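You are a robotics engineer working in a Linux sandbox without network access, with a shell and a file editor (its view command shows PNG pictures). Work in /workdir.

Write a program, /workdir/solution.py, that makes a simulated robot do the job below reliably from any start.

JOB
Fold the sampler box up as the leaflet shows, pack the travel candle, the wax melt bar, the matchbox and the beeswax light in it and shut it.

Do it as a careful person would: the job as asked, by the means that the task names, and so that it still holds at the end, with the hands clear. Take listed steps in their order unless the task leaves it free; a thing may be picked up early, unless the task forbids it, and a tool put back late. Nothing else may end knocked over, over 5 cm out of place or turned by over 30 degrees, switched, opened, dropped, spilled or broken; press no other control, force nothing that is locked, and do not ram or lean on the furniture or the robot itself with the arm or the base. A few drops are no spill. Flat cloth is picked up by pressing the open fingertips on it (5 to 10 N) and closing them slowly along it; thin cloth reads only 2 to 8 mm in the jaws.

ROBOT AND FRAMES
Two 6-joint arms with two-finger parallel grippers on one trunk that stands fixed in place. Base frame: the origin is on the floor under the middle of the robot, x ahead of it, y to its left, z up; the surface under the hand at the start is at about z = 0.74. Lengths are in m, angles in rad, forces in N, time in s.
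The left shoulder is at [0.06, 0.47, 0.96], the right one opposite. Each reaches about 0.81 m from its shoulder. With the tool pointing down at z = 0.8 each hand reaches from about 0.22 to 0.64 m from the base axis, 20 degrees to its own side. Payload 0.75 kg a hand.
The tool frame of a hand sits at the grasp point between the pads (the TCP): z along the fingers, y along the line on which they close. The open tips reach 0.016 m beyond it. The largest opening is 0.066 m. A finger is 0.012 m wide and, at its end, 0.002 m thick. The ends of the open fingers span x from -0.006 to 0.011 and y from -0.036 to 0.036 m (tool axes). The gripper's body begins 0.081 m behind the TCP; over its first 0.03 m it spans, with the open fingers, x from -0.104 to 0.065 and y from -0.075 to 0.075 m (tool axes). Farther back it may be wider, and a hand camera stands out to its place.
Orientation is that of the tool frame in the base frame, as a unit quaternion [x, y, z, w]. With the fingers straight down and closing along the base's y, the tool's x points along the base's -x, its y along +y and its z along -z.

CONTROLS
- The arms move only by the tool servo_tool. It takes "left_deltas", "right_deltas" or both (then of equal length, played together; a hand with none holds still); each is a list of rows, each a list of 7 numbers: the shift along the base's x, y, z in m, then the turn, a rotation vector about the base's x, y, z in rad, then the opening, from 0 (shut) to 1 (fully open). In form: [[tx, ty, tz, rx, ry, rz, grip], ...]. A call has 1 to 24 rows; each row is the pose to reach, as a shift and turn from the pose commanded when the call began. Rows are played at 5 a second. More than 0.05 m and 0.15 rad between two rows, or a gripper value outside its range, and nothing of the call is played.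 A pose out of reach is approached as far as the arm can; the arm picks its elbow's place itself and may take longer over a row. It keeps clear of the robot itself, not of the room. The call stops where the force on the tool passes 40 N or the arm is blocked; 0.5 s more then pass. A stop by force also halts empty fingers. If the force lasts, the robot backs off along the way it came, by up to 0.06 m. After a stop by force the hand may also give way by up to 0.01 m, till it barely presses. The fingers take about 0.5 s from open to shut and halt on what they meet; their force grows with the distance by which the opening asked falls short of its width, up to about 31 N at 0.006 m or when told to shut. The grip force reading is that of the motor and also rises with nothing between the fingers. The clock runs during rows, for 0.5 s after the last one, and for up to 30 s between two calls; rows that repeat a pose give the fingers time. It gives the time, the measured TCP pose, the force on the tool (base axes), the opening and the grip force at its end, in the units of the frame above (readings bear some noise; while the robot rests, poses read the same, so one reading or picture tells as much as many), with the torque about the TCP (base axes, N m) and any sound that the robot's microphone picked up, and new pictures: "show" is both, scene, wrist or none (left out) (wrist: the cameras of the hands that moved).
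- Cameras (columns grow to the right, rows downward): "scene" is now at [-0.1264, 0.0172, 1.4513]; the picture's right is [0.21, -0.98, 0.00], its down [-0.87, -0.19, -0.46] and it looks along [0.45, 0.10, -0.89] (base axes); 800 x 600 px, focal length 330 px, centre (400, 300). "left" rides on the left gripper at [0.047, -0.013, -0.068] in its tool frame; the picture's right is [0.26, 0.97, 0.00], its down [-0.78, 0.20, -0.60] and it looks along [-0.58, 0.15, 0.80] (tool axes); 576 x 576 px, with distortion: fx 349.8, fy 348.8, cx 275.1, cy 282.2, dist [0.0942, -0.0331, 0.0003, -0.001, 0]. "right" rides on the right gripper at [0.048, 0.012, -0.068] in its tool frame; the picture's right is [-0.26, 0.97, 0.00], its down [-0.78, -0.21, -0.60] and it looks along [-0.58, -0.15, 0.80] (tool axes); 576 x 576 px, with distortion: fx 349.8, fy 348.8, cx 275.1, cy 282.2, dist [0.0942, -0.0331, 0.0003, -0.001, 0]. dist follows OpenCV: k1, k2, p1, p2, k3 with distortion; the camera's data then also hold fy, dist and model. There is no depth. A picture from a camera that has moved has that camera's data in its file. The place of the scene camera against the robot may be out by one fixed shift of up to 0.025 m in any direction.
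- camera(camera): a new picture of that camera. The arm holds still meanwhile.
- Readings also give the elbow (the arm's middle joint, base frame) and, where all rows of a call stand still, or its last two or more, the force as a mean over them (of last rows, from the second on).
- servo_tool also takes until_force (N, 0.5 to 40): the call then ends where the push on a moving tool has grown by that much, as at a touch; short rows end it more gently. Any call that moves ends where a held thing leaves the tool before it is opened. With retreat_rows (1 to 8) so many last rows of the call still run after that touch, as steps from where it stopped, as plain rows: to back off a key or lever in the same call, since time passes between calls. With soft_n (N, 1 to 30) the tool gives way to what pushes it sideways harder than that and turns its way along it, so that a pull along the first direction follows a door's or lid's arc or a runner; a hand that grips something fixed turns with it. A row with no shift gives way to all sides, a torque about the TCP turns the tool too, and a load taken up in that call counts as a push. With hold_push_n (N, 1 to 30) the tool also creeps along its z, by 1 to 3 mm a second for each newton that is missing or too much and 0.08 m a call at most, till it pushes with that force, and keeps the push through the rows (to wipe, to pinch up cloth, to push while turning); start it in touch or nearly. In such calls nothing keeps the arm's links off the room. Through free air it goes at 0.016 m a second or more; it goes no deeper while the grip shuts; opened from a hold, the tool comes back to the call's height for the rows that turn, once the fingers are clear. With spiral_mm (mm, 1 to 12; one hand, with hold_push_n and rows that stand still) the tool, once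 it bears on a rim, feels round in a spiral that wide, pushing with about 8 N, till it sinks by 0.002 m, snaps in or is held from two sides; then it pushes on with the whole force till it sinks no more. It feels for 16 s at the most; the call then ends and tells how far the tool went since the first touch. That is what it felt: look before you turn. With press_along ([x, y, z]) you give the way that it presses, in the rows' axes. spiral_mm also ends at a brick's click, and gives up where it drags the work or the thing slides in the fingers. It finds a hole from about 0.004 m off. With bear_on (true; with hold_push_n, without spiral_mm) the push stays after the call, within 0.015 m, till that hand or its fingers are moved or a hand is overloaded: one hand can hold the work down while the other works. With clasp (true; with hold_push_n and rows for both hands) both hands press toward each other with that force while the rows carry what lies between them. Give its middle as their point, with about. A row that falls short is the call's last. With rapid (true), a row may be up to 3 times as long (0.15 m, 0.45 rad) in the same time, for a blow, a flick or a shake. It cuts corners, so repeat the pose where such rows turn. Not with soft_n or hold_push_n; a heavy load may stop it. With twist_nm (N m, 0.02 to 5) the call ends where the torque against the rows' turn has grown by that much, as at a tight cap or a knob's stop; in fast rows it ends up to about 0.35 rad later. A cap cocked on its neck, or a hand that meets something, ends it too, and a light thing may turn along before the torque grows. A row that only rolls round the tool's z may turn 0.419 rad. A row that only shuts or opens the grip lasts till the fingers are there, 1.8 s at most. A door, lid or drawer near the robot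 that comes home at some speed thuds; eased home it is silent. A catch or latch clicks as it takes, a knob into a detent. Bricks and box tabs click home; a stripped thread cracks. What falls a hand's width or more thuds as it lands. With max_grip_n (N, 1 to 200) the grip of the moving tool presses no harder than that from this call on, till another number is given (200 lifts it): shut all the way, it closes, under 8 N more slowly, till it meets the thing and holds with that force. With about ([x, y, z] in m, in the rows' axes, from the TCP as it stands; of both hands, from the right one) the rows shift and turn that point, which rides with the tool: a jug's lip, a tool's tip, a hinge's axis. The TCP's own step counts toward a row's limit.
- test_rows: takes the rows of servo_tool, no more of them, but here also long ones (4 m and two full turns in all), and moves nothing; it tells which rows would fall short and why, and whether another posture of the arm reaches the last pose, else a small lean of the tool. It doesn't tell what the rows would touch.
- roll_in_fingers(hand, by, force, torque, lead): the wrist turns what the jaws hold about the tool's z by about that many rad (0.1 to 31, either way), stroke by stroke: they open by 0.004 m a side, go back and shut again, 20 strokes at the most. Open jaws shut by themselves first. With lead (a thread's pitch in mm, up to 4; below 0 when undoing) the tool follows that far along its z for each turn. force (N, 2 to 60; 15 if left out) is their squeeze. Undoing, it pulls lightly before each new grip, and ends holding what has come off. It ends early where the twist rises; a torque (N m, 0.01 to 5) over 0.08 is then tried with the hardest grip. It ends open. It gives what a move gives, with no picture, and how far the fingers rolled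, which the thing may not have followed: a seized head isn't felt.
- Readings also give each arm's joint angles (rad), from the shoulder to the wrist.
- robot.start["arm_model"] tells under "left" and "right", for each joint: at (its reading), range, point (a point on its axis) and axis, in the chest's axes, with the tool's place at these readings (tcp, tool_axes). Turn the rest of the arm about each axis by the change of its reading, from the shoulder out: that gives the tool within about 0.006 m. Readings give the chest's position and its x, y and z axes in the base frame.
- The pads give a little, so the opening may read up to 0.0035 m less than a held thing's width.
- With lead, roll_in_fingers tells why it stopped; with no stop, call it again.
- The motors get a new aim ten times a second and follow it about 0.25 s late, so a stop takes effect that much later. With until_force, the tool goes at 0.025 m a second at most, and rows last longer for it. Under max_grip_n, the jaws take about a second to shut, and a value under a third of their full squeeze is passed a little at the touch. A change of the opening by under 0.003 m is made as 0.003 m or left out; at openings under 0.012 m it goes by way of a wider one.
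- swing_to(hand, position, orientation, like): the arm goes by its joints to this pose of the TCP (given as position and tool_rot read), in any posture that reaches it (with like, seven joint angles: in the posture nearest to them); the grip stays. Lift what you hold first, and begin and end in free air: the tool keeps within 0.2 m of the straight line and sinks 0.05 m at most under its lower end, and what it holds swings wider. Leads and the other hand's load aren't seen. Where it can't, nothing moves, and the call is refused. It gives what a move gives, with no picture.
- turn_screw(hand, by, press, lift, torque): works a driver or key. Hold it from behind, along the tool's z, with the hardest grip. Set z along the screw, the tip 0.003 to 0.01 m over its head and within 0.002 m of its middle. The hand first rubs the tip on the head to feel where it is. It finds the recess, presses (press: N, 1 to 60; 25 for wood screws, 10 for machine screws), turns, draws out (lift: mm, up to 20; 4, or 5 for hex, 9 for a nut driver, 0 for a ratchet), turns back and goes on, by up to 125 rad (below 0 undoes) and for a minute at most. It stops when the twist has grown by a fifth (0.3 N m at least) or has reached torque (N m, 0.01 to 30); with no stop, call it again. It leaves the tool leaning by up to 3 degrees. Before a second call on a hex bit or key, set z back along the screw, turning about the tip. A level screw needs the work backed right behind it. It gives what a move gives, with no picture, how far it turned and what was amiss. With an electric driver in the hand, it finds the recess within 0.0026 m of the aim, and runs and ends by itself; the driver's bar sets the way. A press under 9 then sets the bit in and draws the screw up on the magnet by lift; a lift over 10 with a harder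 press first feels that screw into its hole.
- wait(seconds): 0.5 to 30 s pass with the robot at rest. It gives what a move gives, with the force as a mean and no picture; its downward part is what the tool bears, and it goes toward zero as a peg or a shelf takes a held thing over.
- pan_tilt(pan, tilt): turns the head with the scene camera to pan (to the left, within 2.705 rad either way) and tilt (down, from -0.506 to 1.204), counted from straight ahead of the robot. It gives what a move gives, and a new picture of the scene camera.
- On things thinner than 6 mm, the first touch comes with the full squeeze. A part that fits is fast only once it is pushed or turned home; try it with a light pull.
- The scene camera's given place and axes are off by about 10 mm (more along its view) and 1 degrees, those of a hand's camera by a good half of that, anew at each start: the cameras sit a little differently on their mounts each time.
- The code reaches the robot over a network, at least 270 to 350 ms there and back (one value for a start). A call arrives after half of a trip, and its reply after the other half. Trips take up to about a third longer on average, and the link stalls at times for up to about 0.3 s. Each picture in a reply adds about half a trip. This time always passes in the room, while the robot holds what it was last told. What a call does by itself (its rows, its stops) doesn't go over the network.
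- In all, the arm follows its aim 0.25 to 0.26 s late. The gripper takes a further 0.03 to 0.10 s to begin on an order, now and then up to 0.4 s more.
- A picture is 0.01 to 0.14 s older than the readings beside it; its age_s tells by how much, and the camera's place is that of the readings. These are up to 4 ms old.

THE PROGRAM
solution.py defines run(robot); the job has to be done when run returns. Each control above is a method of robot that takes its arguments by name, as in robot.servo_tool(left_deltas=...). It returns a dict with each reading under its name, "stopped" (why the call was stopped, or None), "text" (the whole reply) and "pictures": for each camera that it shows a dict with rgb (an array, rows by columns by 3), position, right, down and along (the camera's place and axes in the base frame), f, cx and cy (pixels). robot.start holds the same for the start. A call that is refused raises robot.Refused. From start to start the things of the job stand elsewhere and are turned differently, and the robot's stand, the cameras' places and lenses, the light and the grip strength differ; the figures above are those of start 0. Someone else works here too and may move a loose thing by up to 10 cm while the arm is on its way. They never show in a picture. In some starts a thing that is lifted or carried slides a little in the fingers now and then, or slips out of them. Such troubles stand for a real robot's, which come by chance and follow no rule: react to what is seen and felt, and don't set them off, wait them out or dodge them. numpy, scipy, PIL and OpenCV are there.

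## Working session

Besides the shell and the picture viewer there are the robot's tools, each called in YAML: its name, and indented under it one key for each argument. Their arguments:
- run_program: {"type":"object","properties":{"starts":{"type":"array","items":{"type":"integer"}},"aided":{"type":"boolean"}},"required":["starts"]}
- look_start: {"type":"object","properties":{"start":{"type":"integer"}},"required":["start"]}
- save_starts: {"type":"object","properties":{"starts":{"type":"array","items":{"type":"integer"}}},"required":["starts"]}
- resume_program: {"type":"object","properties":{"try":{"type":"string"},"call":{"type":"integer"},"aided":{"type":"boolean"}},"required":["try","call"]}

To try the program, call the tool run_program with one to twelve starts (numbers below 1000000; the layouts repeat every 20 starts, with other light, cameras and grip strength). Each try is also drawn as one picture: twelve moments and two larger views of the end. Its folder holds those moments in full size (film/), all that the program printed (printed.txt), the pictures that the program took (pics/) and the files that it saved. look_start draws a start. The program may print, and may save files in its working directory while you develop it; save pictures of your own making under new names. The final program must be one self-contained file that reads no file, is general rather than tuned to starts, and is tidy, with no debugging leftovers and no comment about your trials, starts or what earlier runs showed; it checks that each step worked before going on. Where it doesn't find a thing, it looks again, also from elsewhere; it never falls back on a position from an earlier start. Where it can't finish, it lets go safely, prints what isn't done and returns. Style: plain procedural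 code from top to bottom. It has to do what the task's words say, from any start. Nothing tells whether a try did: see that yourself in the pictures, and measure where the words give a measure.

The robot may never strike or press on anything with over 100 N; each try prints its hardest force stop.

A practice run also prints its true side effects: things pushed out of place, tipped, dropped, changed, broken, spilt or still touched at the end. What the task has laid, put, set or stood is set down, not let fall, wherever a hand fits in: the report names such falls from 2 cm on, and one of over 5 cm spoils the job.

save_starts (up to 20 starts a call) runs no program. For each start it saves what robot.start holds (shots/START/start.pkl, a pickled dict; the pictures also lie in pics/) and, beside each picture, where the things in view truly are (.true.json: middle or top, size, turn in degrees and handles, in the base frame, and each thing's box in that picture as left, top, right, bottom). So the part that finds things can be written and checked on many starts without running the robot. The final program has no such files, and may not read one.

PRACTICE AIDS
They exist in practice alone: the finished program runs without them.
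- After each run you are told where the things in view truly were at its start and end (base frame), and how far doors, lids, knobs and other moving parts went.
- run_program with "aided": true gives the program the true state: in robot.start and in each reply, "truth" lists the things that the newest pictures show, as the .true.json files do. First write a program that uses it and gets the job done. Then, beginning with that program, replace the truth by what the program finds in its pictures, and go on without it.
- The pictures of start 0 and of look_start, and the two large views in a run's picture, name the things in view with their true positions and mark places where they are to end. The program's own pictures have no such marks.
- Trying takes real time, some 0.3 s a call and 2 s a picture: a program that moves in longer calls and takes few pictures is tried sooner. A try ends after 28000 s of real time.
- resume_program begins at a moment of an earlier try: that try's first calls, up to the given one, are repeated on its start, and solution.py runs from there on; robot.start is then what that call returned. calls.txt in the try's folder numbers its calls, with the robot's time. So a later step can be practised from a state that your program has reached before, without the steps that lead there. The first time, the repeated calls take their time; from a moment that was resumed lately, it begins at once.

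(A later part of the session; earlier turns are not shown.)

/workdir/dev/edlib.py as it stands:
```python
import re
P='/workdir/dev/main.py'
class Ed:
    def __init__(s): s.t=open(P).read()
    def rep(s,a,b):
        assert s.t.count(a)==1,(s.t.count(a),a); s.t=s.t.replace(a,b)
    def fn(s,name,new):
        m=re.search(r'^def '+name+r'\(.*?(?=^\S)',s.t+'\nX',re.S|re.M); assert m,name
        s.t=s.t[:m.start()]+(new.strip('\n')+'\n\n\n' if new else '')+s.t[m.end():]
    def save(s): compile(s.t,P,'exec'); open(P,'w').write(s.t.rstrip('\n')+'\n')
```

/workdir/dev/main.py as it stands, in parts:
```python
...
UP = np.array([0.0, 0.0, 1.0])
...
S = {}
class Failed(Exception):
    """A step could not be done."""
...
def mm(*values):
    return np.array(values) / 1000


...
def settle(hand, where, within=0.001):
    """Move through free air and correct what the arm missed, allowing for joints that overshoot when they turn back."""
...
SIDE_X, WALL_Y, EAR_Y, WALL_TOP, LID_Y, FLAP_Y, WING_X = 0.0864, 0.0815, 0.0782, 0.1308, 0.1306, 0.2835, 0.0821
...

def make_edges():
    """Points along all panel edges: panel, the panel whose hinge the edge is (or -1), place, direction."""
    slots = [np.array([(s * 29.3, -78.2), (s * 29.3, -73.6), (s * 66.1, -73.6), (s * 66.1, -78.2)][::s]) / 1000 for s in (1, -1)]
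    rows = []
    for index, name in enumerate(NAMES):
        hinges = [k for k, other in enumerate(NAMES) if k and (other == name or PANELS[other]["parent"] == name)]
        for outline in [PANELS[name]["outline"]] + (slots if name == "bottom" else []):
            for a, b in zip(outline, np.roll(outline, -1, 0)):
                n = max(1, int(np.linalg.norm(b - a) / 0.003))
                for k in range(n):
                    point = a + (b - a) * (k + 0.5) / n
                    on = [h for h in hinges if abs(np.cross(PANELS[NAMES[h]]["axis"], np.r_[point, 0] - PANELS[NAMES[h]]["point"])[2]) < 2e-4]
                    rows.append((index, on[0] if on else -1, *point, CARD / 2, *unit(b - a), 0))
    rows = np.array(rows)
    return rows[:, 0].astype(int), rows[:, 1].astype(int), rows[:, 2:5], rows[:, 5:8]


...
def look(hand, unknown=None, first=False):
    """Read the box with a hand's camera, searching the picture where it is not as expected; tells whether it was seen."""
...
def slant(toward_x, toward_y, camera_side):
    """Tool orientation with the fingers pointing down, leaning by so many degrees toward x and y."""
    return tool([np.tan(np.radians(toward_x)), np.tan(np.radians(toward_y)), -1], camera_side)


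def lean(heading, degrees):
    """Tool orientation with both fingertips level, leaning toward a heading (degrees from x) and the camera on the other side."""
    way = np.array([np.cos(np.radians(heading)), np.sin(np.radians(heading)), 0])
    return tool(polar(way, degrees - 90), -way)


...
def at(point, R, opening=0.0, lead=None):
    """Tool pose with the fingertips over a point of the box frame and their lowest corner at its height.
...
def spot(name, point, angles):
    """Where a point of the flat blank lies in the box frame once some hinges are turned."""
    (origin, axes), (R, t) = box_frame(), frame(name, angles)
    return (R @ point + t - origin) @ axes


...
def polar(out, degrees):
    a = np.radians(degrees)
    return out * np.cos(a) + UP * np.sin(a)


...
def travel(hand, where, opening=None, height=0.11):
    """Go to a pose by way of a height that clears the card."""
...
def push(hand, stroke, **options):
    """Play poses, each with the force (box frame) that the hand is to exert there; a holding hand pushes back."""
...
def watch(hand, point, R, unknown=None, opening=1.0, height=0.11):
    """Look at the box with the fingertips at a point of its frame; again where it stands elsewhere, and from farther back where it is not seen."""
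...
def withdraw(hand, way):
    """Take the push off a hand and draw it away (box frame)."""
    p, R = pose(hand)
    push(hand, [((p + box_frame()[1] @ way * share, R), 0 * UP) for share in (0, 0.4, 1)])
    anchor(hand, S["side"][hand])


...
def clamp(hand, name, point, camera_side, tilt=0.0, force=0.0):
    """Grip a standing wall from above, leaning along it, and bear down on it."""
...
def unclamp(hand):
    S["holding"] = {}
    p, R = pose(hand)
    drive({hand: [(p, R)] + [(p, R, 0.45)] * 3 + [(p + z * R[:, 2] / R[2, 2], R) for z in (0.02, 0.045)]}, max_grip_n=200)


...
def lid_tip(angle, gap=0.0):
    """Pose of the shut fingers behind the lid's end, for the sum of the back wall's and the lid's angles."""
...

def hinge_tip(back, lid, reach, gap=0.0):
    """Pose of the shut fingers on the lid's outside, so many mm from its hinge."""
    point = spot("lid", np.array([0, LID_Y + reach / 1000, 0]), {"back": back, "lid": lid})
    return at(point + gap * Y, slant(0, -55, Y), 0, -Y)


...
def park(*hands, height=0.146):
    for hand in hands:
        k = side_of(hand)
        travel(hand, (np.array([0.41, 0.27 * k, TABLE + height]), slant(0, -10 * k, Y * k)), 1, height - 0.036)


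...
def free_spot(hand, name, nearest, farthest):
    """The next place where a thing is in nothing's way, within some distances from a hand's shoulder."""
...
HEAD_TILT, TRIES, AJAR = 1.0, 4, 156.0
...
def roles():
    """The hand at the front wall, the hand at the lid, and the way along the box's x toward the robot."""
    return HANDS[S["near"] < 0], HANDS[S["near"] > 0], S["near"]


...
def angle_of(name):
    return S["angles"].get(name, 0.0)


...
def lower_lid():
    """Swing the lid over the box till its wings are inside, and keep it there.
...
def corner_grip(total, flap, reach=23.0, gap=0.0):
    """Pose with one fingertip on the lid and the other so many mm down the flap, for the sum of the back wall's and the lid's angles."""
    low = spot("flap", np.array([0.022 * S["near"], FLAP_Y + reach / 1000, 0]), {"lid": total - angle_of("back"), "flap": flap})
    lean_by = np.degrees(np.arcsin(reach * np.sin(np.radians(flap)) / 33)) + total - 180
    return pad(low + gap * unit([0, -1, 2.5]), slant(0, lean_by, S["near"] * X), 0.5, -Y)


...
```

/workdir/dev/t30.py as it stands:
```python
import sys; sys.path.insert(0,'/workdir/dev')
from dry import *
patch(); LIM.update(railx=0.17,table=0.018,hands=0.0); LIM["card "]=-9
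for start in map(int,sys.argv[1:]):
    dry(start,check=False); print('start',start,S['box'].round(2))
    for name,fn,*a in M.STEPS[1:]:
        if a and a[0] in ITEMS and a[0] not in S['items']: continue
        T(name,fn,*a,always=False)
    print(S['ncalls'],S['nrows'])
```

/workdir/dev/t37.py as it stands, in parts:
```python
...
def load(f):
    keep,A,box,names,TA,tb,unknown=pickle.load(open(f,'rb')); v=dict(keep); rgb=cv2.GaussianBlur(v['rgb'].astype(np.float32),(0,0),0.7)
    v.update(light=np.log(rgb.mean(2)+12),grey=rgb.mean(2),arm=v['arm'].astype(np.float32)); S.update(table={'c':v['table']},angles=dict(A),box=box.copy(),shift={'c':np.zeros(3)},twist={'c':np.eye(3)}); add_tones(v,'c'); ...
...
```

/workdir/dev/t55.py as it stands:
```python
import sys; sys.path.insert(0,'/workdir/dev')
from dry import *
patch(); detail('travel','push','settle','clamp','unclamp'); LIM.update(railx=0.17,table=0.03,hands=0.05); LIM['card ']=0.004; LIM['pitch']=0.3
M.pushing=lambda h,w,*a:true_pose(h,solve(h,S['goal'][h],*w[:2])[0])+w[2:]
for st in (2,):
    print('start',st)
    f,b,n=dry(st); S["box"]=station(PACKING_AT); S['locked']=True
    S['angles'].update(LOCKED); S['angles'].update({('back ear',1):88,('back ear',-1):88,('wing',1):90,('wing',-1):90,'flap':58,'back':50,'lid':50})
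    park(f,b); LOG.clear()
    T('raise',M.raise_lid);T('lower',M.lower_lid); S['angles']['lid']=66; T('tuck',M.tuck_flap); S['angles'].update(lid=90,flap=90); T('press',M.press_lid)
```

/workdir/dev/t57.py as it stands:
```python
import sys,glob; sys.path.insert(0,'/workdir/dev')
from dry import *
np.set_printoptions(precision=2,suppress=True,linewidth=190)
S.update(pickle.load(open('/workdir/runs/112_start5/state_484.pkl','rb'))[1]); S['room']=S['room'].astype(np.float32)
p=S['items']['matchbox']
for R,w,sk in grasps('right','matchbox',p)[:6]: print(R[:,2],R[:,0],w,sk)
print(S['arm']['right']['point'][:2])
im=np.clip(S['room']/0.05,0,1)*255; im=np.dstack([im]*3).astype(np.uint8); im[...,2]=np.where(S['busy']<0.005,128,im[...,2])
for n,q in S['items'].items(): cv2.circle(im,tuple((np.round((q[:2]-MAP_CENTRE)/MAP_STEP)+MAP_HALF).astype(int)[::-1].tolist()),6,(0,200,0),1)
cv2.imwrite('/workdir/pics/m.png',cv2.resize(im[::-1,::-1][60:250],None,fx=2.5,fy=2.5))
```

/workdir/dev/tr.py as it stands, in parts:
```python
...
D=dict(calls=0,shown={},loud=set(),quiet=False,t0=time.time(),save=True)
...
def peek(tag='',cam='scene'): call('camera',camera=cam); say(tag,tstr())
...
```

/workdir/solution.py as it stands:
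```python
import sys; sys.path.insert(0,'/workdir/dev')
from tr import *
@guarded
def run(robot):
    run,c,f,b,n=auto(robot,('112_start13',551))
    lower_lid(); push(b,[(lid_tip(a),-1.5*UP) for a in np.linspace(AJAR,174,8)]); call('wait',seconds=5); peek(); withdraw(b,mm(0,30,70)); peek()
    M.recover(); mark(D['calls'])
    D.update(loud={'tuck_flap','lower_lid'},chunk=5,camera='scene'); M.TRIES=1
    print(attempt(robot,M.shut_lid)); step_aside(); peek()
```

```bash
cd /workdir/dev; cat > e10.py <<'EOF'
from edlib import *
e=Ed()
e.fn('hinge_tip','')
e.fn('lower_lid','''
def hold_tray():
    f, b, n = roles()
    watch(f, mm(60 * n, -80, 120), slant(0, 20, Y))
    clamp(f, ("side", n), mm(128 * n, -45, 0), Y, 40, 10)


def swing_lid():
    """Push the lid over the box by its end till its wings are inside, and keep it there."""
    f, b, n = roles()
    start = angle_of("back") + 0.75 * angle_of("lid")
    far, near = lid_tip(start, 0.06), lid_tip(start, 0.01)
    first, second = [[(lid_tip(angle), polar(Y, angle + 90)) for angle in np.linspace(*span)] for span in ((start, 128, 22), (128, AJAR, 8))]
    hold_tray()
    travel(b, far, 0, 0.19)
    settle(b, near, 0.003)
    push(b, first)
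    unclamp(f)
    park(f)
    push(b, second)
    S["angles"].update(BACK_UP, lid=AJAR - 92)


def pin_back():
    """Push the back wall upright and bear on it: a lid that has sprung open is too soft in its hinge to pull it up."""
    f, b, n = roles()

    def tip(back, gap=0.0):
        return at(spot("lid", np.array([0, LID_Y + 0.004, 0]), {"back": back}) + gap * Y, slant(0, -50, Y), 0, -Y)

    far, near = tip(angle_of("back"), 0.04), tip(angle_of("back"), 0.012)
    stroke = [(tip(back), -2 * Y) for back in np.linspace(angle_of("back"), 98, 16)]
    stroke += [(tip(96), -2 * Y - force * UP) for force in (2, 4, 6, 6)]
    hold_tray()
    travel(b, far, 0, 0.19)
    settle(b, near, 0.003)
    push(b, stroke)
    unclamp(f)
    S["angles"].update(BACK_UP, lid=angle_of("lid") + 6)
''')
e.rep('''

def make_edges():''','''
BACK_UP = {"back": 89.5, ("back ear", 1): 89.5, ("back ear", -1): 89.5}


def make_edges():''')
e.fn('tuck_flap','''
def take_corner():
    """Take the lid over with the fingertips across its front edge."""
    f, b, n = roles()
    watch(f, mm(80 * n, -100, 150), slant(-15 * n, 20, n * X), unknown={"lid": (45, 80), "flap": (30, 100)}, height=0.15)
    total, flap = angle_of("back") + angle_of("lid"), angle_of("flap")
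    if not 132 < total < 167:
        raise Failed("the lid has not come over the box")
    travel(f, corner_grip(total, flap, gap=0.035)[:2], 0.5, 0.15)
    settle(f, corner_grip(total, flap, gap=0.012)[:2], 0.002)
    stroke = [corner_grip(total, flap, gap=0.006)] + [corner_grip(angle, flap) for angle in np.linspace(total, AJAR + 2, 3 + int(abs(AJAR - total) / 3))]
    push(f, [(where, 0 * UP) for where in stroke + stroke[-1:]])
    S["angles"]["lid"] = AJAR + 2 - angle_of("back")


def back_box():
    """Take the other hand off the lid and set its fingertips behind the box."""
    f, b, n = roles()
    R = lean(-90, 42)
    withdraw(b, mm(0, 50, 40))
    travel(b, at(mm(5 * n, 105, 40), R, 0.8), 0.8, 0.12)
    settle(b, at(mm(5 * n, 92, 40), R, 0.8), 0.002)
    push(b, [(at(mm(5 * n, y, 40), R, 0.8), 0 * UP) for y in (88, 85, 83, 83)])


def tuck_flap():
    """Bend the flap in with the outer fingertip and bring it down behind the front wall."""
    f = roles()[0]
    if not look(f):
        raise Failed("the box is not seen")
    keys = np.array([(AJAR + 2, angle_of("flap"), 23), (AJAR + 2, 92, 23), (161, 110, 23), (169, 108, 23), (175, 96, 10)])
    steps = np.vstack([np.linspace(one, two, 4, endpoint=False) for one, two in zip(keys, keys[1:])] + [keys[-1:]] * 2)
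    push(f, [(corner_grip(*step), np.interp(k, (0, 5, 12, 16), (0, 0.8, 0.8, 0)) * Y - UP * (k > 12)) for k, step in enumerate(steps)])
''')
e.rep('''        lower_lid()
        tuck_flap()
''','''        if angle_of("lid") < 30:
            swing_lid()
            take_corner()
            back_box()
        else:
            pin_back()
            take_corner()
        tuck_flap()
''')
e.save()
EOF
python e10.py; sed -i "s/T('raise',M.raise_lid).*/T('shut',M.shut_lid)/" t55.py; python t55.py; python t30.py 12 | tail -2; sed -i "s/lower_lid();/swing_lid();/; s/'lower_lid'/'pin_back','take_corner'/; s/chunk=5/chunk=6/" ../solution.py
```

```text
start 2
shut | 
shutting the lid | plimt l=4(j4 push:1231)
377 2967
```

resume_program:
  try: "112_start13"
  call: 551
  aided: true

```text
start 13: the program ran to its end; ended at 1428 s after 80 calls; force stops 0; side effects: none; picture: runs/117_start13/film.png
truly, at the start (base frame, m): sampler box middle [0.41, 0.082, 0.741], turned -174.0 degrees; travel candle middle [0.6, -0.377, 0.75], turned 5.0 degrees; sampler box inside top [0.411, 0.08, 0.743], turned -174.0 degrees; wax melt bar middle [0.374, -0.331, 0.749], turned 126.0 degrees; matchbox middle [0.548, -0.293, 0.748], turned -149.0 degrees; beeswax light middle [0.403, 0.361, 0.749], turned -131.0 degrees; sampler box right side middle [0.3, 0.071, 0.741], turned to -0.0 degrees (shut 90.0, open 0.0); sampler box right front ear middle [0.289, 0.178, 0.741], turned to -0.0 degrees (shut 90.0, open 0.0); sampler box right back ear middle [0.31, -0.034, 0.741], turned to 0.0 degrees (shut 90.0, open 0.0); sampler box front wall middle [0.4, 0.188, 0.741], turned to -0.0 degrees (shut 90.0, open 0.0); sampler box back wall middle [0.421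, -0.024, 0.741], turned to -0.0 degrees (shut 90.0, open 0.0); sampler box wall top middle [0.397, 0.216, 0.741], turned to -0.0 degrees (shut 90.0, open 0.0); sampler box inner wall middle [0.395, 0.243, 0.741], turned to 0.0 degrees (shut 90.0, open 0.0); sampler box left side middle [0.521, 0.093, 0.741], turned to 0.0 degrees (shut 90.0, open 0.0); sampler box lid flap middle [0.44, -0.22, 0.741], turned to 0.0 degrees (shut 90.0, open 0.0); sampler box left front ear middle [0.51, 0.2, 0.741], turned to -0.0 degrees (shut 90.0, open 0.0)
truly, at the end (base frame, m): sampler box middle [0.4, 0.008, 0.741], turned -179.0 degrees; fan vane middle [0.462, 0.655, 0.764], turned 0.0 degrees; fan vane middle [0.462, 0.71, 0.764], turned 0.0 degrees; sampler box wall top middle [0.399, 0.087, 0.791], turned to 83.2 degrees (shut 90.0, open 0.0); fan vane middle [0.462, 0.765, 0.764], turned 0.0 degrees; sampler box right front ear middle [0.341, 0.085, 0.766], turned to 89.6 degrees (shut 90.0, open 0.0); sampler box front wall middle [0.399, 0.09, 0.766], turned to 89.5 degrees (shut 90.0, open 0.0); sampler box inner wall middle [0.399, 0.083, 0.767], turned to 95.9 degrees (shut 90.0, open 0.0); sampler box lid flap middle [0.399, 0.079, 0.766], turned to 88.6 degrees (shut 90.0, open 0.0); sampler box back wall middle [0.402, -0.073, 0.766], turned to 90.0 degrees (shut 90.0, open 0.0)
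truly, parts that move: sampler box right side turns from 90 (shut) to 0 (open) degrees: -0 at the start, -0 to 90.3 on the way, 89.4 at the end; sampler box right front ear turns from 90 (shut) to 0 (open) degrees: -0 at the start, -0 to 89.9 on the way, 89.6 at the end; sampler box right back ear turns from 90 (shut) to 0 (open) degrees: 0 at the start, 0 to 90 on the way, 89.6 at the end; sampler box front wall turns from 90 (shut) to 0 (open) degrees: -0 at the start, -0 to 89.5 on the way, 89.5 at the end; sampler box back wall turns from 90 (shut) to 0 (open) degrees: -0 at the start, -0 to 90.5 on the way, 90 at the end; sampler box wall top turns from 90 (shut) to 0 (open) degrees: -0 at the start, -0 to 83.2 on the way, 83.2 at the end; sampler box inner wall turns from 90 (shut) to 0 (open) degrees: 0 at the start, 0 to 96.1 on the way, 95.9 at the end; sampler box left side turns from 90 (shut) to 0 (open) degrees: 0 at the start, 0 to 89.4 on the way, 89.4 at the end
True
```

```bash
cd /workdir/runs; d=$(ls -d 117*); cat $d/trace.txt | cut -c1-170 | grep -v find_box
```

```text
#551 resumed 112_start13 551
#554 look l 0.92 r=(0 0 0) d=(-12 -2 -3)  T:front=90 top=83 inner=96 lid=14 flap=61 side+=89 fear+=90 bear+=80 wing+=93 side-=89 box=(386 -2 0 179) 
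#573  T:back=90 lid=84 flap=48 wing-=92 box=(399 1 0 180)
#575  T:back=78 lid=58 flap=50 bear+=89
#581 saved 581
#581 == shut_lid t=1321 real=122
#584 look r 0.95 r=(-0 0 -1) d=(-2 -1 1) back=47/45 lid=47/49 T:bear+=86 
#587 look l 0.86 r=(-0 -0 0) d=(-2 -8 2)   
#597 pin_back r tip=(1 104 55) miss=(-2 1 0) F=(1 2 -3) w=0 T:back=66 lid=47 bear+=88 box=(403 6 3 -178) tilt=2
#599 pin_back r tip=(1 86 60) miss=(-2 1 0) F=(6 4 4) w=0 T:back=82 lid=50 box=(402 6 2 -179) tilt=1
#601 pin_back r tip=(0 78 58) miss=(-7 0 7) F=(-2 0 10) w=0 T:back=90 lid=44 bear+=90
#603 pin_back r tip=(1 80 56) miss=(-8 -0 9) F=(-3 -0 10) w=0 
#606 look l 0.91 r=(-1 -1 -1) d=(-1 3 0) lid=46/46 flap=63/63 T:bear-=90 
#612 take_corner l tip=(28 -53 124) miss=(1 -2 -2) F=(-5 8 -1) w=33 T:lid=58
#614 take_corner l tip=(28 -64 96) miss=(1 -1 -2) F=(-5 6 -2) w=33 T:lid=69
#615 look l 0.98 r=(0 -0 -0) d=(0 -2 0)   
#617 tuck_flap l tip=(27 -54 88) miss=(-1 -4 -3) F=(-1 -2 4) w=33 T:lid=71 flap=91
#619 tuck_flap l tip=(27 -54 68) miss=(-1 -4 -3) F=(-2 -1 3) w=34 T:lid=79 flap=100
#621 tuck_flap l tip=(26 -58 57) miss=(-1 -1 1) F=(4 -5 3) w=33 T:lid=86 flap=94
#629 look l 0.91 r=(-0 -1 0) d=(-3 1 -3) lid=94/92  
#631  
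#631 saved z
```

```bash
cd /workdir/dev; cp main.py main_v8.py; cat > full.py <<'EOF'
import sys; sys.path.insert(0,'/workdir/dev')
from tr import *
@guarded
def run(robot):
    D.update(quiet=True); M.run(robot); peek()
EOF
cp full.py ../solution.py; python - <<'EOF'
import ast,builtins,re
src=open('/workdir/dev/main.py').read(); t=ast.parse(src)
defined=set(dir(builtins))
for n in ast.walk(t):
    if isinstance(n,(ast.FunctionDef,ast.ClassDef)): defined.add(n.name)
    elif isinstance(n,ast.Name) and isinstance(n.ctx,ast.Store): defined.add(n.id)
    elif isinstance(n,ast.arg): defined.add(n.arg)
    elif isinstance(n,ast.alias): defined.add((n.asname or n.name))
    elif isinstance(n,ast.ExceptHandler): defined.add(n.name)
print('undefined',{n.id for n in ast.walk(t) if isinstance(n,ast.Name) and n.id not in defined})
print('unused',[n.name for n in t.body if isinstance(n,ast.FunctionDef) and len(re.findall(r'\b'+n.name+r'\b',src))<2])
EOF
python t57.py >/dev/null && python - <<'EOF'
import sys; sys.path.insert(0,'/workdir/dev')
from dry import *
S.update(pickle.load(open('/workdir/runs/112_start5/state_484.pkl','rb'))[1]); S['room']=S['room'].astype(np.float32)
print(free_spot('right','matchbox',0.55,0.575),free_spot('right','matchbox',0.28,0.55))
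EOF
```

```text
undefined set()
unused []
[ 0.61 -0.45] [ 0.57 -0.36]
```

run_program:
  starts: [20,21,24,25,27,29,32,35,36,37,38,39]
  aided: true

```text
start 20: the program ran to its end; ended at 1289 s after 575 calls; force stops 1, the hardest at 40 N; side effects: none; picture: runs/118_start20/film.png
truly, at the start (base frame, m): sampler box middle [0.471, 0.061, 0.741], turned -177.0 degrees; travel candle middle [0.411, -0.321, 0.75], turned 121.0 degrees; sampler box inside top [0.471, 0.06, 0.743], turned -177.0 degrees; wax melt bar middle [0.516, -0.34, 0.749], turned 89.0 degrees; matchbox middle [0.609, -0.269, 0.748], turned -123.0 degrees; beeswax light middle [0.419, 0.372, 0.749], turned -26.0 degrees; sampler box right lid wing middle [0.382, -0.154, 0.741], turned to 0.0 degrees (shut 90.0, open 0.0); sampler box lid flap middle [0.487, -0.242, 0.741], turned to 0.0 degrees (shut 90.0, open 0.0); sampler box right side middle [0.36, 0.055, 0.741], turned to 0.0 degrees (shut 90.0, open 0.0); sampler box lid middle [0.482, -0.146, 0.741], turned to 0.0 degrees (shut 90.0, open 0.0); sampler box right front ear middle [0.354, 0.163, 0.741], turned to -0.0 degrees (shut 90.0, open 0.0); sampler box right back ear middle [0.366, -0.05, 0.741], turned to 0.0 degrees (shut 90.0, open 0.0); sampler box front wall middle [0.465, 0.168, 0.741], turned to -0.0 degrees (shut 90.0, open 0.0); sampler box wall top middle [0.463, 0.195, 0.741], turned to -0.0 degrees (shut 90.0, open 0.0); sampler box back wall middle [0.476, -0.045, 0.741], turned to -0.0 degrees (shut 90.0, open 0.0); sampler box inner wall middle [0.461, 0.223, 0.741], turned to 0.0 degrees (shut 90.0, open 0.0)
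truly, at the end (base frame, m): sampler box middle [0.332, 0.073, 0.742], turned -177.0 degrees; travel candle middle [0.412, -0.41, 0.75], turned 100.0 degrees; sampler box inside top [0.332, 0.071, 0.743], turned -177.0 degrees; wax melt bar middle [0.545, -0.371, 0.749], turned 10.0 degrees; matchbox middle [0.609, -0.269, 0.748], turned -123.0 degrees; beeswax light middle [0.419, 0.372, 0.749], turned -26.0 degrees; sampler box wall top middle [0.327, 0.185, 0.783], turned to 35.8 degrees (shut 90.0, open 0.0); sampler box lid flap middle [0.347, -0.231, 0.742], turned to 1.3 degrees (shut 90.0, open 0.0); sampler box inner wall middle [0.328, 0.162, 0.793], turned to 77.5 degrees (shut 90.0, open 0.0); sampler box front wall middle [0.327, 0.17, 0.761], turned to 50.9 degrees (shut 90.0, open 0.0); fan vane middle [0.412, 0.705, 0.764], turned 0.0 degrees; sampler box lid middle [0.343, -0.134, 0.741], turned to 0.1 degrees (shut 90.0, open 0.0); sampler box right lid wing middle [0.242, -0.143, 0.742], turned to 0.5 degrees (shut 90.0, open 0.0); fan vane middle [0.412, 0.76, 0.764], turned 0.0 degrees; sampler box left lid wing middle [0.443, -0.132, 0.742], turned to 0.5 degrees (shut 90.0, open 0.0); fan vane middle [0.577, 0.705, 0.764], turned 0.0 degrees
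truly, parts that move: sampler box right lid wing turns from 90 (shut) to 0 (open) degrees: 0 at the start, 0 to 0.5 on the way, 0.5 at the end; sampler box lid flap turns from 90 (shut) to 0 (open) degrees: 0 at the start, 0 to 1.3 on the way, 1.3 at the end; sampler box right side turns from 90 (shut) to 0 (open) degrees: 0 at the start, 0 to 145.7 on the way, 89.6 at the end; sampler box lid turns from 90 (shut) to 0 (open) degrees: 0 at the start, -2.3 to 1.1 on the way, 0.1 at the end; sampler box right front ear turns from 90 (shut) to 0 (open) degrees: -0 at the start, -26.1 to 143.7 on the way, 83.3 at the end; sampler box right back ear turns from 90 (shut) to 0 (open) degrees: 0 at the start, -26 to 139.6 on the way, 78.5 at the end; sampler box front wall turns from 90 (shut) to 0 (open) degrees: -0 at the start, -1.3 to 90.9 on the way, 50.9 at the end; sampler box wall top turns from 90 (shut) to 0 (open) degrees: -0 at the start, -0.3 to 73.1 on the way, 35.8 at the end
raise sides: the move was stopped: stopped in row 6 (left hand): the force on the tool passed its limit at 40 N (the readings are from after the stop); the commanded pose is now the measured one
lock front: the front wall has sprung open
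lock front: the front wall has sprung open
lock front: the front wall has sprung open
lock front: the box is not seen
Not done: rolling the front wall, folding the lid's wings and flap, packing the wax melt bar, packing the matchbox, packing the travel candle, packing the beeswax light, shutting the lid

start 21: the program ran to its end; ended at 1425 s after 659 calls; force stops 0; side effects: none; picture: runs/118_start21/film.png
truly, at the start (base frame, m): sampler box middle [0.482, -0.072, 0.741], turned 29.0 degrees; travel candle middle [0.351, -0.288, 0.75], turned -129.0 degrees; sampler box inside top [0.481, -0.07, 0.743], turned 29.0 degrees; wax melt bar middle [0.398, -0.398, 0.749], turned 7.0 degrees; matchbox middle [0.568, -0.365, 0.748], turned 47.0 degrees; beeswax light middle [0.467, 0.344, 0.749], turned 11.0 degrees; sampler box left front ear middle [0.438, -0.22, 0.741], turned to -0.0 degrees (shut 90.0, open 0.0); sampler box left lid wing middle [0.291, 0.062, 0.741], turned to 0.0 degrees (shut 90.0, open 0.0); sampler box left back ear middle [0.333, -0.034, 0.741], turned to 0.0 degrees (shut 90.0, open 0.0); sampler box lid middle [0.38, 0.109, 0.741], turned to 0.0 degrees (shut 90.0, open 0.0); sampler box left side middle [0.385, -0.127, 0.741], turned to 0.0 degrees (shut 90.0, open 0.0); sampler box lid flap middle [0.333, 0.193, 0.741], turned to 0.0 degrees (shut 90.0, open 0.0); sampler box back wall middle [0.43, 0.021, 0.741], turned to -0.0 degrees (shut 90.0, open 0.0); sampler box wall top middle [0.548, -0.189, 0.741], turned to -0.0 degrees (shut 90.0, open 0.0); sampler box front wall middle [0.534, -0.164, 0.741], turned to -0.0 degrees (shut 90.0, open 0.0); sampler box inner wall middle [0.561, -0.213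, 0.741], turned to 0.0 degrees (shut 90.0, open 0.0)
truly, at the end (base frame, m): sampler box middle [0.375, -0.016, 0.741], turned 2.0 degrees; travel candle middle [0.332, -0.044, 0.753], turned -168.0 degrees; sampler box inside top [0.375, -0.014, 0.743], turned 2.0 degrees; wax melt bar middle [0.402, -0.042, 0.752], turned 2.0 degrees; matchbox middle [0.327, 0.019, 0.751], turned 1.0 degrees; beeswax light middle [0.415, 0.014, 0.752], turned 30.0 degrees; fan vane middle [0.412, 0.705, 0.764], turned 0.0 degrees; fan vane middle [0.412, 0.76, 0.764], turned 0.0 degrees; sampler box wall top middle [0.378, -0.094, 0.791], turned to 87.9 degrees (shut 90.0, open 0.0); sampler box front wall middle [0.378, -0.098, 0.766], turned to 89.4 degrees (shut 90.0, open 0.0); sampler box inner wall middle [0.378, -0.091, 0.767], turned to 91.3 degrees (shut 90.0, open 0.0); sampler box lid flap middle [0.378, -0.086, 0.764], turned to 85.0 degrees (shut 90.0, open 0.0); fan vane middle [0.577, 0.705, 0.764], turned 0.0 degrees; sampler box back wall middle [0.373, 0.067, 0.766], turned to 87.7 degrees (shut 90.0, open 0.0)
truly, parts that move: sampler box left front ear turns from 90 (shut) to 0 (open) degrees: -0 at the start, -27.6 to 144 on the way, 89.6 at the end; sampler box left lid wing turns from 90 (shut) to 0 (open) degrees: 0 at the start, 0 to 157.8 on the way, 91.8 at the end; sampler box left back ear turns from 90 (shut) to 0 (open) degrees: 0 at the start, -27.6 to 142.6 on the way, 89.4 at the end; sampler box lid turns from 90 (shut) to 0 (open) degrees: 0 at the start, -0.3 to 94.7 on the way, 94.7 at the end; sampler box left side turns from 90 (shut) to 0 (open) degrees: 0 at the start, 0 to 146.2 on the way, 89.7 at the end; sampler box lid flap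 turns from 90 (shut) to 0 (open) degrees: 0 at the start, 0 to 112.6 on the way, 85 at the end; sampler box back wall turns from 90 (shut) to 0 (open) degrees: -0 at the start, -1.2 to 90.5 on the way, 87.7 at the end; sampler box wall top turns from 90 (shut) to 0 (open) degrees: -0 at the start, -0.4 to 98.4 on the way, 87.9 at the end
raise sides: the box has moved
The box is folded, packed and shut.

start 24: the program ran to its end; ended at 1354 s after 591 calls; force stops 0; side effects: none; picture: runs/118_start24/film.png
truly, at the start (base frame, m): sampler box middle [0.453, 0.16, 0.741], turned 168.0 degrees; travel candle middle [0.602, -0.297, 0.75], turned 148.0 degrees; sampler box inside top [0.452, 0.158, 0.743], turned 168.0 degrees; wax melt bar middle [0.513, -0.352, 0.749], turned -99.0 degrees; matchbox middle [0.359, -0.276, 0.748], turned -160.0 degrees; beeswax light middle [0.444, 0.404, 0.749], turned -39.0 degrees; sampler box lid flap middle [0.392, -0.138, 0.741], turned to 0.0 degrees (shut 90.0, open 0.0); sampler box lid middle [0.411, -0.043, 0.741], turned to 0.0 degrees (shut 90.0, open 0.0); sampler box right side middle [0.344, 0.182, 0.741], turned to 0.0 degrees (shut 90.0, open 0.0); sampler box right back ear middle [0.323, 0.079, 0.741], turned to 0.0 degrees (shut 90.0, open 0.0); sampler box right lid wing middle [0.312, -0.026, 0.741], turned to 0.0 degrees (shut 90.0, open 0.0); sampler box left lid wing middle [0.509, -0.067, 0.741], turned to 0.0 degrees (shut 90.0, open 0.0); sampler box back wall middle [0.431, 0.056, 0.741], turned to -0.0 degrees (shut 90.0, open 0.0); sampler box right front ear middle [0.366, 0.287, 0.741], turned to -0.0 degrees (shut 90.0, open 0.0); sampler box front wall middle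 [0.474, 0.264, 0.741], turned to -0.0 degrees (shut 90.0, open 0.0); sampler box wall top middle [0.48, 0.291, 0.741], turned to -0.0 degrees (shut 90.0, open 0.0)
truly, at the end (base frame, m): sampler box middle [0.413, 0.013, 0.741], turned -179.0 degrees; sampler box wall top middle [0.411, 0.092, 0.791], turned to 84.8 degrees (shut 90.0, open 0.0); sampler box right front ear middle [0.353, 0.09, 0.766], turned to 89.6 degrees (shut 90.0, open 0.0); fan vane middle [0.462, 0.755, 0.764], turned 0.0 degrees; sampler box front wall middle [0.411, 0.095, 0.766], turned to 89.4 degrees (shut 90.0, open 0.0); sampler box inner wall middle [0.411, 0.088, 0.767], turned to 94.3 degrees (shut 90.0, open 0.0); sampler box lid flap middle [0.411, 0.085, 0.766], turned to 88.6 degrees (shut 90.0, open 0.0)
truly, parts that move: sampler box lid flap turns from 90 (shut) to 0 (open) degrees: 0 at the start, 0 to 110.2 on the way, 88.6 at the end; sampler box lid turns from 90 (shut) to 0 (open) degrees: 0 at the start, -0.3 to 91.6 on the way, 91.6 at the end; sampler box right side turns from 90 (shut) to 0 (open) degrees: 0 at the start, 0 to 145.2 on the way, 89.4 at the end; sampler box right back ear turns from 90 (shut) to 0 (open) degrees: 0 at the start, -24.8 to 140.4 on the way, 89.6 at the end; sampler box right lid wing turns from 90 (shut) to 0 (open) degrees: 0 at the start, 0 to 158 on the way, 90.8 at the end; sampler box left lid wing turns from 90 (shut) to 0 (open) degrees: 0 at the start, 0 to 159.5 on the way, 94.3 at the end; sampler box back wall turns from 90 (shut) to 0 (open) degrees: -0 at the start, -1.5 to 90.5 on the way, 90 at the end; sampler box right front ear turns from 90 (shut) to 0 (open) degrees: -0 at the start, -24.8 to 143.4 on the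 way, 89.6 at the end
The box is folded, packed and shut.

start 25: the program ran to its end; ended at 1399 s after 625 calls; force stops 0; side effects: none; picture: runs/118_start25/film.png
truly, at the start (base frame, m): sampler box middle [0.451, 0.027, 0.741], turned 169.0 degrees; travel candle middle [0.674, -0.387, 0.75], turned -49.0 degrees; sampler box inside top [0.45, 0.026, 0.743], turned 169.0 degrees; wax melt bar middle [0.441, -0.414, 0.749], turned -129.0 degrees; matchbox middle [0.572, -0.305, 0.748], turned 107.0 degrees; beeswax light middle [0.36, 0.266, 0.749], turned -7.0 degrees; sampler box right side middle [0.341, 0.048, 0.741], turned to 0.0 degrees (shut 90.0, open 0.0); sampler box right back ear middle [0.322, -0.056, 0.741], turned to 0.0 degrees (shut 90.0, open 0.0); sampler box right front ear middle [0.361, 0.154, 0.741], turned to -0.0 degrees (shut 90.0, open 0.0); sampler box back wall middle [0.431, -0.077, 0.741], turned to -0.0 degrees (shut 90.0, open 0.0); sampler box front wall middle [0.47, 0.132, 0.741], turned to -0.0 degrees (shut 90.0, open 0.0); sampler box wall top middle [0.476, 0.159, 0.741], turned to -0.0 degrees (shut 90.0, open 0.0); sampler box inner wall middle [0.481, 0.186, 0.741], turned to 0.0 degrees (shut 90.0, open 0.0); sampler box right lid wing middle [0.312, -0.161, 0.741], turned to 0.0 degrees (shut 90.0, open 0.0); sampler box left side middle [0.56, 0.007, 0.741], turned to 0.0 degrees (shut 90.0, open 0.0); sampler box lid middle [0.412, -0.176, 0.741], turned to 0.0 degrees (shut 90.0, open 0.0)
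truly, at the end (base frame, m): sampler box middle [0.398, 0.015, 0.741], turned 179.0 degrees; fan vane middle [0.412, 0.605, 0.764], turned 0.0 degrees; fan vane middle [0.412, 0.66, 0.764], turned 0.0 degrees; fan vane middle [0.412, 0.715, 0.764], turned 0.0 degrees; fan vane middle [0.577, 0.605, 0.764], turned 0.0 degrees; fan vane middle [0.577, 0.66, 0.764], turned 0.0 degrees; sampler box wall top middle [0.4, 0.094, 0.791], turned to 85.3 degrees (shut 90.0, open 0.0); sampler box right front ear middle [0.342, 0.095, 0.766], turned to 89.6 degrees (shut 90.0, open 0.0); sampler box front wall middle [0.4, 0.097, 0.766], turned to 89.4 degrees (shut 90.0, open 0.0); sampler box inner wall middle [0.4, 0.09, 0.767], turned to 93.9 degrees (shut 90.0, open 0.0); sampler box lid flap middle [0.399, 0.087, 0.765], turned to 88.4 degrees (shut 90.0, open 0.0); fan vane middle [0.577, 0.715, 0.764], turned 0.0 degrees
truly, parts that move: sampler box right side turns from 90 (shut) to 0 (open) degrees: 0 at the start, 0 to 147.8 on the way, 89.4 at the end; sampler box right back ear turns from 90 (shut) to 0 (open) degrees: 0 at the start, -31.8 to 140.3 on the way, 89.6 at the end; sampler box right front ear turns from 90 (shut) to 0 (open) degrees: -0 at the start, -31.8 to 142.3 on the way, 89.6 at the end; sampler box back wall turns from 90 (shut) to 0 (open) degrees: -0 at the start, -1.5 to 90.5 on the way, 90.1 at the end; sampler box front wall turns from 90 (shut) to 0 (open) degrees: -0 at the start, -2 to 90.7 on the way, 89.4 at the end; sampler box wall top turns from 90 (shut) to 0 (open) degrees: -0 at the start, -0.3 to 98.5 on the way, 85.3 at the end; sampler box inner wall turns from 90 (shut) to 0 (open) degrees: 0 at the start, -0.1 to 108.9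 on the way, 93.9 at the end; sampler box right lid wing turns from 90 (shut) to 0 (open) degrees: 0 at the start, 0 to 157.9 on the way, 91.7 at the end
pack: the wax melt bar is not where it was
The box is folded, packed and shut.

start 27: the program ran to its end; ended at 1380 s after 646 calls; force stops 0; side effects: none; picture: runs/118_start27/film.png
truly, at the start (base frame, m): sampler box middle [0.454, 0.077, 0.741], turned 157.0 degrees; travel candle middle [0.511, -0.29, 0.75], turned 103.0 degrees; sampler box inside top [0.454, 0.075, 0.743], turned 157.0 degrees; wax melt bar middle [0.45, -0.385, 0.749], turned 3.0 degrees; matchbox middle [0.655, -0.183, 0.748], turned 8.0 degrees; beeswax light middle [0.423, 0.427, 0.749], turned 41.0 degrees; sampler box right side middle [0.352, 0.121, 0.741], turned to 0.0 degrees (shut 90.0, open 0.0); sampler box right front ear middle [0.395, 0.22, 0.741], turned to -0.0 degrees (shut 90.0, open 0.0); sampler box front wall middle [0.497, 0.175, 0.741], turned to -0.0 degrees (shut 90.0, open 0.0); sampler box lid middle [0.372, -0.113, 0.741], turned to -0.0 degrees (shut 90.0, open 0.0); sampler box wall top middle [0.508, 0.2, 0.741], turned to -0.0 degrees (shut 90.0, open 0.0); sampler box right lid wing middle [0.278, -0.076, 0.741], turned to 0.0 degrees (shut 90.0, open 0.0); sampler box lid flap middle [0.333, -0.202, 0.741], turned to 0.0 degrees (shut 90.0, open 0.0); sampler box inner wall middle [0.519, 0.225, 0.741], turned to 0.0 degrees (shut 90.0, open 0.0); sampler box right back ear middle [0.31, 0.024, 0.741], turned to 0.0 degrees (shut 90.0, open 0.0); sampler box back wall middle [0.412, -0.02, 0.741], turned to -0.0 degrees (shut 90.0, open 0.0)
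truly, at the end (base frame, m): sampler box middle [0.396, 0.014, 0.741], turned 180.0 degrees; fan vane middle [0.462, 0.705, 0.764], turned 0.0 degrees; sampler box wall top middle [0.396, 0.093, 0.791], turned to 87.8 degrees (shut 90.0, open 0.0); sampler box right front ear middle [0.338, 0.093, 0.766], turned to 89.6 degrees (shut 90.0, open 0.0); sampler box front wall middle [0.396, 0.096, 0.766], turned to 89.4 degrees (shut 90.0, open 0.0); fan vane middle [0.462, 0.76, 0.764], turned 0.0 degrees; sampler box inner wall middle [0.396, 0.089, 0.767], turned to 91.4 degrees (shut 90.0, open 0.0); sampler box lid flap middle [0.396, 0.086, 0.765], turned to 88.2 degrees (shut 90.0, open 0.0)
truly, parts that move: sampler box right side turns from 90 (shut) to 0 (open) degrees: 0 at the start, 0 to 146.1 on the way, 89.4 at the end; sampler box right front ear turns from 90 (shut) to 0 (open) degrees: -0 at the start, -27.2 to 143.4 on the way, 89.6 at the end; sampler box front wall turns from 90 (shut) to 0 (open) degrees: -0 at the start, -0.2 to 90.8 on the way, 89.4 at the end; sampler box lid turns from 90 (shut) to 0 (open) degrees: -0 at the start, -0.2 to 92 on the way, 92 at the end; sampler box wall top turns from 90 (shut) to 0 (open) degrees: -0 at the start, -0.3 to 98.5 on the way, 87.8 at the end; sampler box right lid wing turns from 90 (shut) to 0 (open) degrees: 0 at the start, 0 to 154.1 on the way, 89.1 at the end; sampler box lid flap turns from 90 (shut) to 0 (open) degrees: 0 at the start, 0 to 111.4 on the way, 88.2 at the end; sampler box inner wall turns from 90 (shut) to 0 (open) degrees: 0 at the start, 0 to 108.9 on the way, 91.4 at the end
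pack: the move was stopped: stopped in row 7 (left hand): the held thing left the tool; the commanded pose is now the measured one
The box is folded, packed and shut.

start 29: the program ran to its end; ended at 1247 s after 513 calls; force stops 1, the hardest at 40 N; side effects: none; picture: runs/118_start29/film.png
truly, at the start (base frame, m): sampler box middle [0.46, 0.078, 0.741], turned 166.0 degrees; travel candle middle [0.66, -0.229, 0.75], turned -116.0 degrees; sampler box inside top [0.459, 0.076, 0.743], turned 166.0 degrees; wax melt bar middle [0.37, -0.476, 0.749], turned -136.0 degrees; matchbox middle [0.466, -0.339, 0.748], turned -11.0 degrees; beeswax light middle [0.693, 0.322, 0.749], turned -48.0 degrees; sampler box lid flap middle [0.384, -0.216, 0.741], turned to 0.0 degrees (shut 90.0, open 0.0); sampler box lid middle [0.408, -0.123, 0.741], turned to 0.0 degrees (shut 90.0, open 0.0); sampler box right side middle [0.352, 0.105, 0.741], turned to 0.0 degrees (shut 90.0, open 0.0); sampler box right lid wing middle [0.31, -0.101, 0.741], turned to 0.0 degrees (shut 90.0, open 0.0); sampler box right back ear middle [0.326, 0.003, 0.741], turned to 0.0 degrees (shut 90.0, open 0.0); sampler box right front ear middle [0.379, 0.209, 0.741], turned to -0.0 degrees (shut 90.0, open 0.0); sampler box left lid wing middle [0.505, -0.151, 0.741], turned to 0.0 degrees (shut 90.0, open 0.0); sampler box back wall middle [0.433, -0.025, 0.741], turned to -0.0 degrees (shut 90.0, open 0.0); sampler box front wall middle [0.486, 0.181, 0.741], turned to -0.0 degrees (shut 90.0, open 0.0); sampler box wall top middle [0.493, 0.208, 0.741], turned to -0.0 degrees (shut 90.0, open 0.0)
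truly, at the end (base frame, m): sampler box middle [0.336, 0.335, 0.742], turned -179.0 degrees; travel candle middle [0.66, -0.229, 0.75], turned -116.0 degrees; sampler box inside top [0.336, 0.333, 0.743], turned -179.0 degrees; wax melt bar middle [0.37, -0.476, 0.749], turned -136.0 degrees; matchbox middle [0.492, -0.414, 0.748], turned 9.0 degrees; beeswax light middle [0.693, 0.322, 0.749], turned -48.0 degrees; sampler box inner wall middle [0.335, 0.426, 0.794], turned to 78.6 degrees (shut 90.0, open 0.0); sampler box wall top middle [0.334, 0.448, 0.783], turned to 32.7 degrees (shut 90.0, open 0.0); sampler box right front ear middle [0.274, 0.416, 0.769], turned to 83.0 degrees (shut 90.0, open 0.0); sampler box front wall middle [0.335, 0.432, 0.76], turned to 50.2 degrees (shut 90.0, open 0.0); sampler box left front ear middle [0.394, 0.416, 0.768], turned to 86.8 degrees (shut 90.0, open 0.0); sampler box right side middle [0.246, 0.334, 0.766], turned to 83.7 degrees (shut 90.0, open 0.0); sampler box left side middle [0.424, 0.336, 0.766], turned to 85.6 degrees (shut 90.0, open 0.0); sampler box right back ear middle [0.274, 0.251, 0.769], turned to 79.5 degrees (shut 90.0, open 0.0); sampler box left back ear middle [0.397, 0.255, 0.768], turned to 84.4 degrees (shut 90.0, open 0.0); sampler box back wall middle [0.337, 0.229, 0.742], turned to -0.1 degrees (shut 90.0, open 0.0)
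truly, parts that move: sampler box lid flap turns from 90 (shut) to 0 (open) degrees: 0 at the start, 0 to 1.3 on the way, 1.1 at the end; sampler box lid turns from 90 (shut) to 0 (open) degrees: 0 at the start, -3 to 1.1 on the way, -2.8 at the end; sampler box right side turns from 90 (shut) to 0 (open) degrees: 0 at the start, 0 to 143.9 on the way, 83.7 at the end; sampler box right lid wing turns from 90 (shut) to 0 (open) degrees: 0 at the start, 0 to 0.3 on the way, 0.2 at the end; sampler box right back ear turns from 90 (shut) to 0 (open) degrees: 0 at the start, -21.1 to 140.1 on the way, 79.5 at the end; sampler box right front ear turns from 90 (shut) to 0 (open) degrees: -0 at the start, -21.1 to 141.1 on the way, 83 at the end; sampler box left lid wing turns from 90 (shut) to 0 (open) degrees: 0 at the start, 0 to 0.3 on the way, 0.1 at the end; sampler box back wall turns from 90 (shut) to 0 (open) degrees: -0 at the start, -4.9 to 0.8 on the way, -0.1 at the end
raise sides: the move was stopped: stopped in row 9 (left hand): the force on the tool passed its limit at 40 N (the readings are from after the stop); the commanded pose is now the measured one
lock front: the box is not seen
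lock front: the front wall has sprung open
lock front: the front wall has sprung open
lock front: the box is not seen
recover: the box is not seen
recover: the box is not seen
recover: the box is not seen
recover: the box is not seen
Not done: rolling the front wall, folding the lid's wings and flap, packing the wax melt bar, packing the matchbox, packing the travel candle, packing the beeswax light, shutting the lid

start 32: the program ran to its end; ended at 1447 s after 660 calls; force stops 1, the hardest at 40 N; side effects: none; picture: runs/118_start32/film.png
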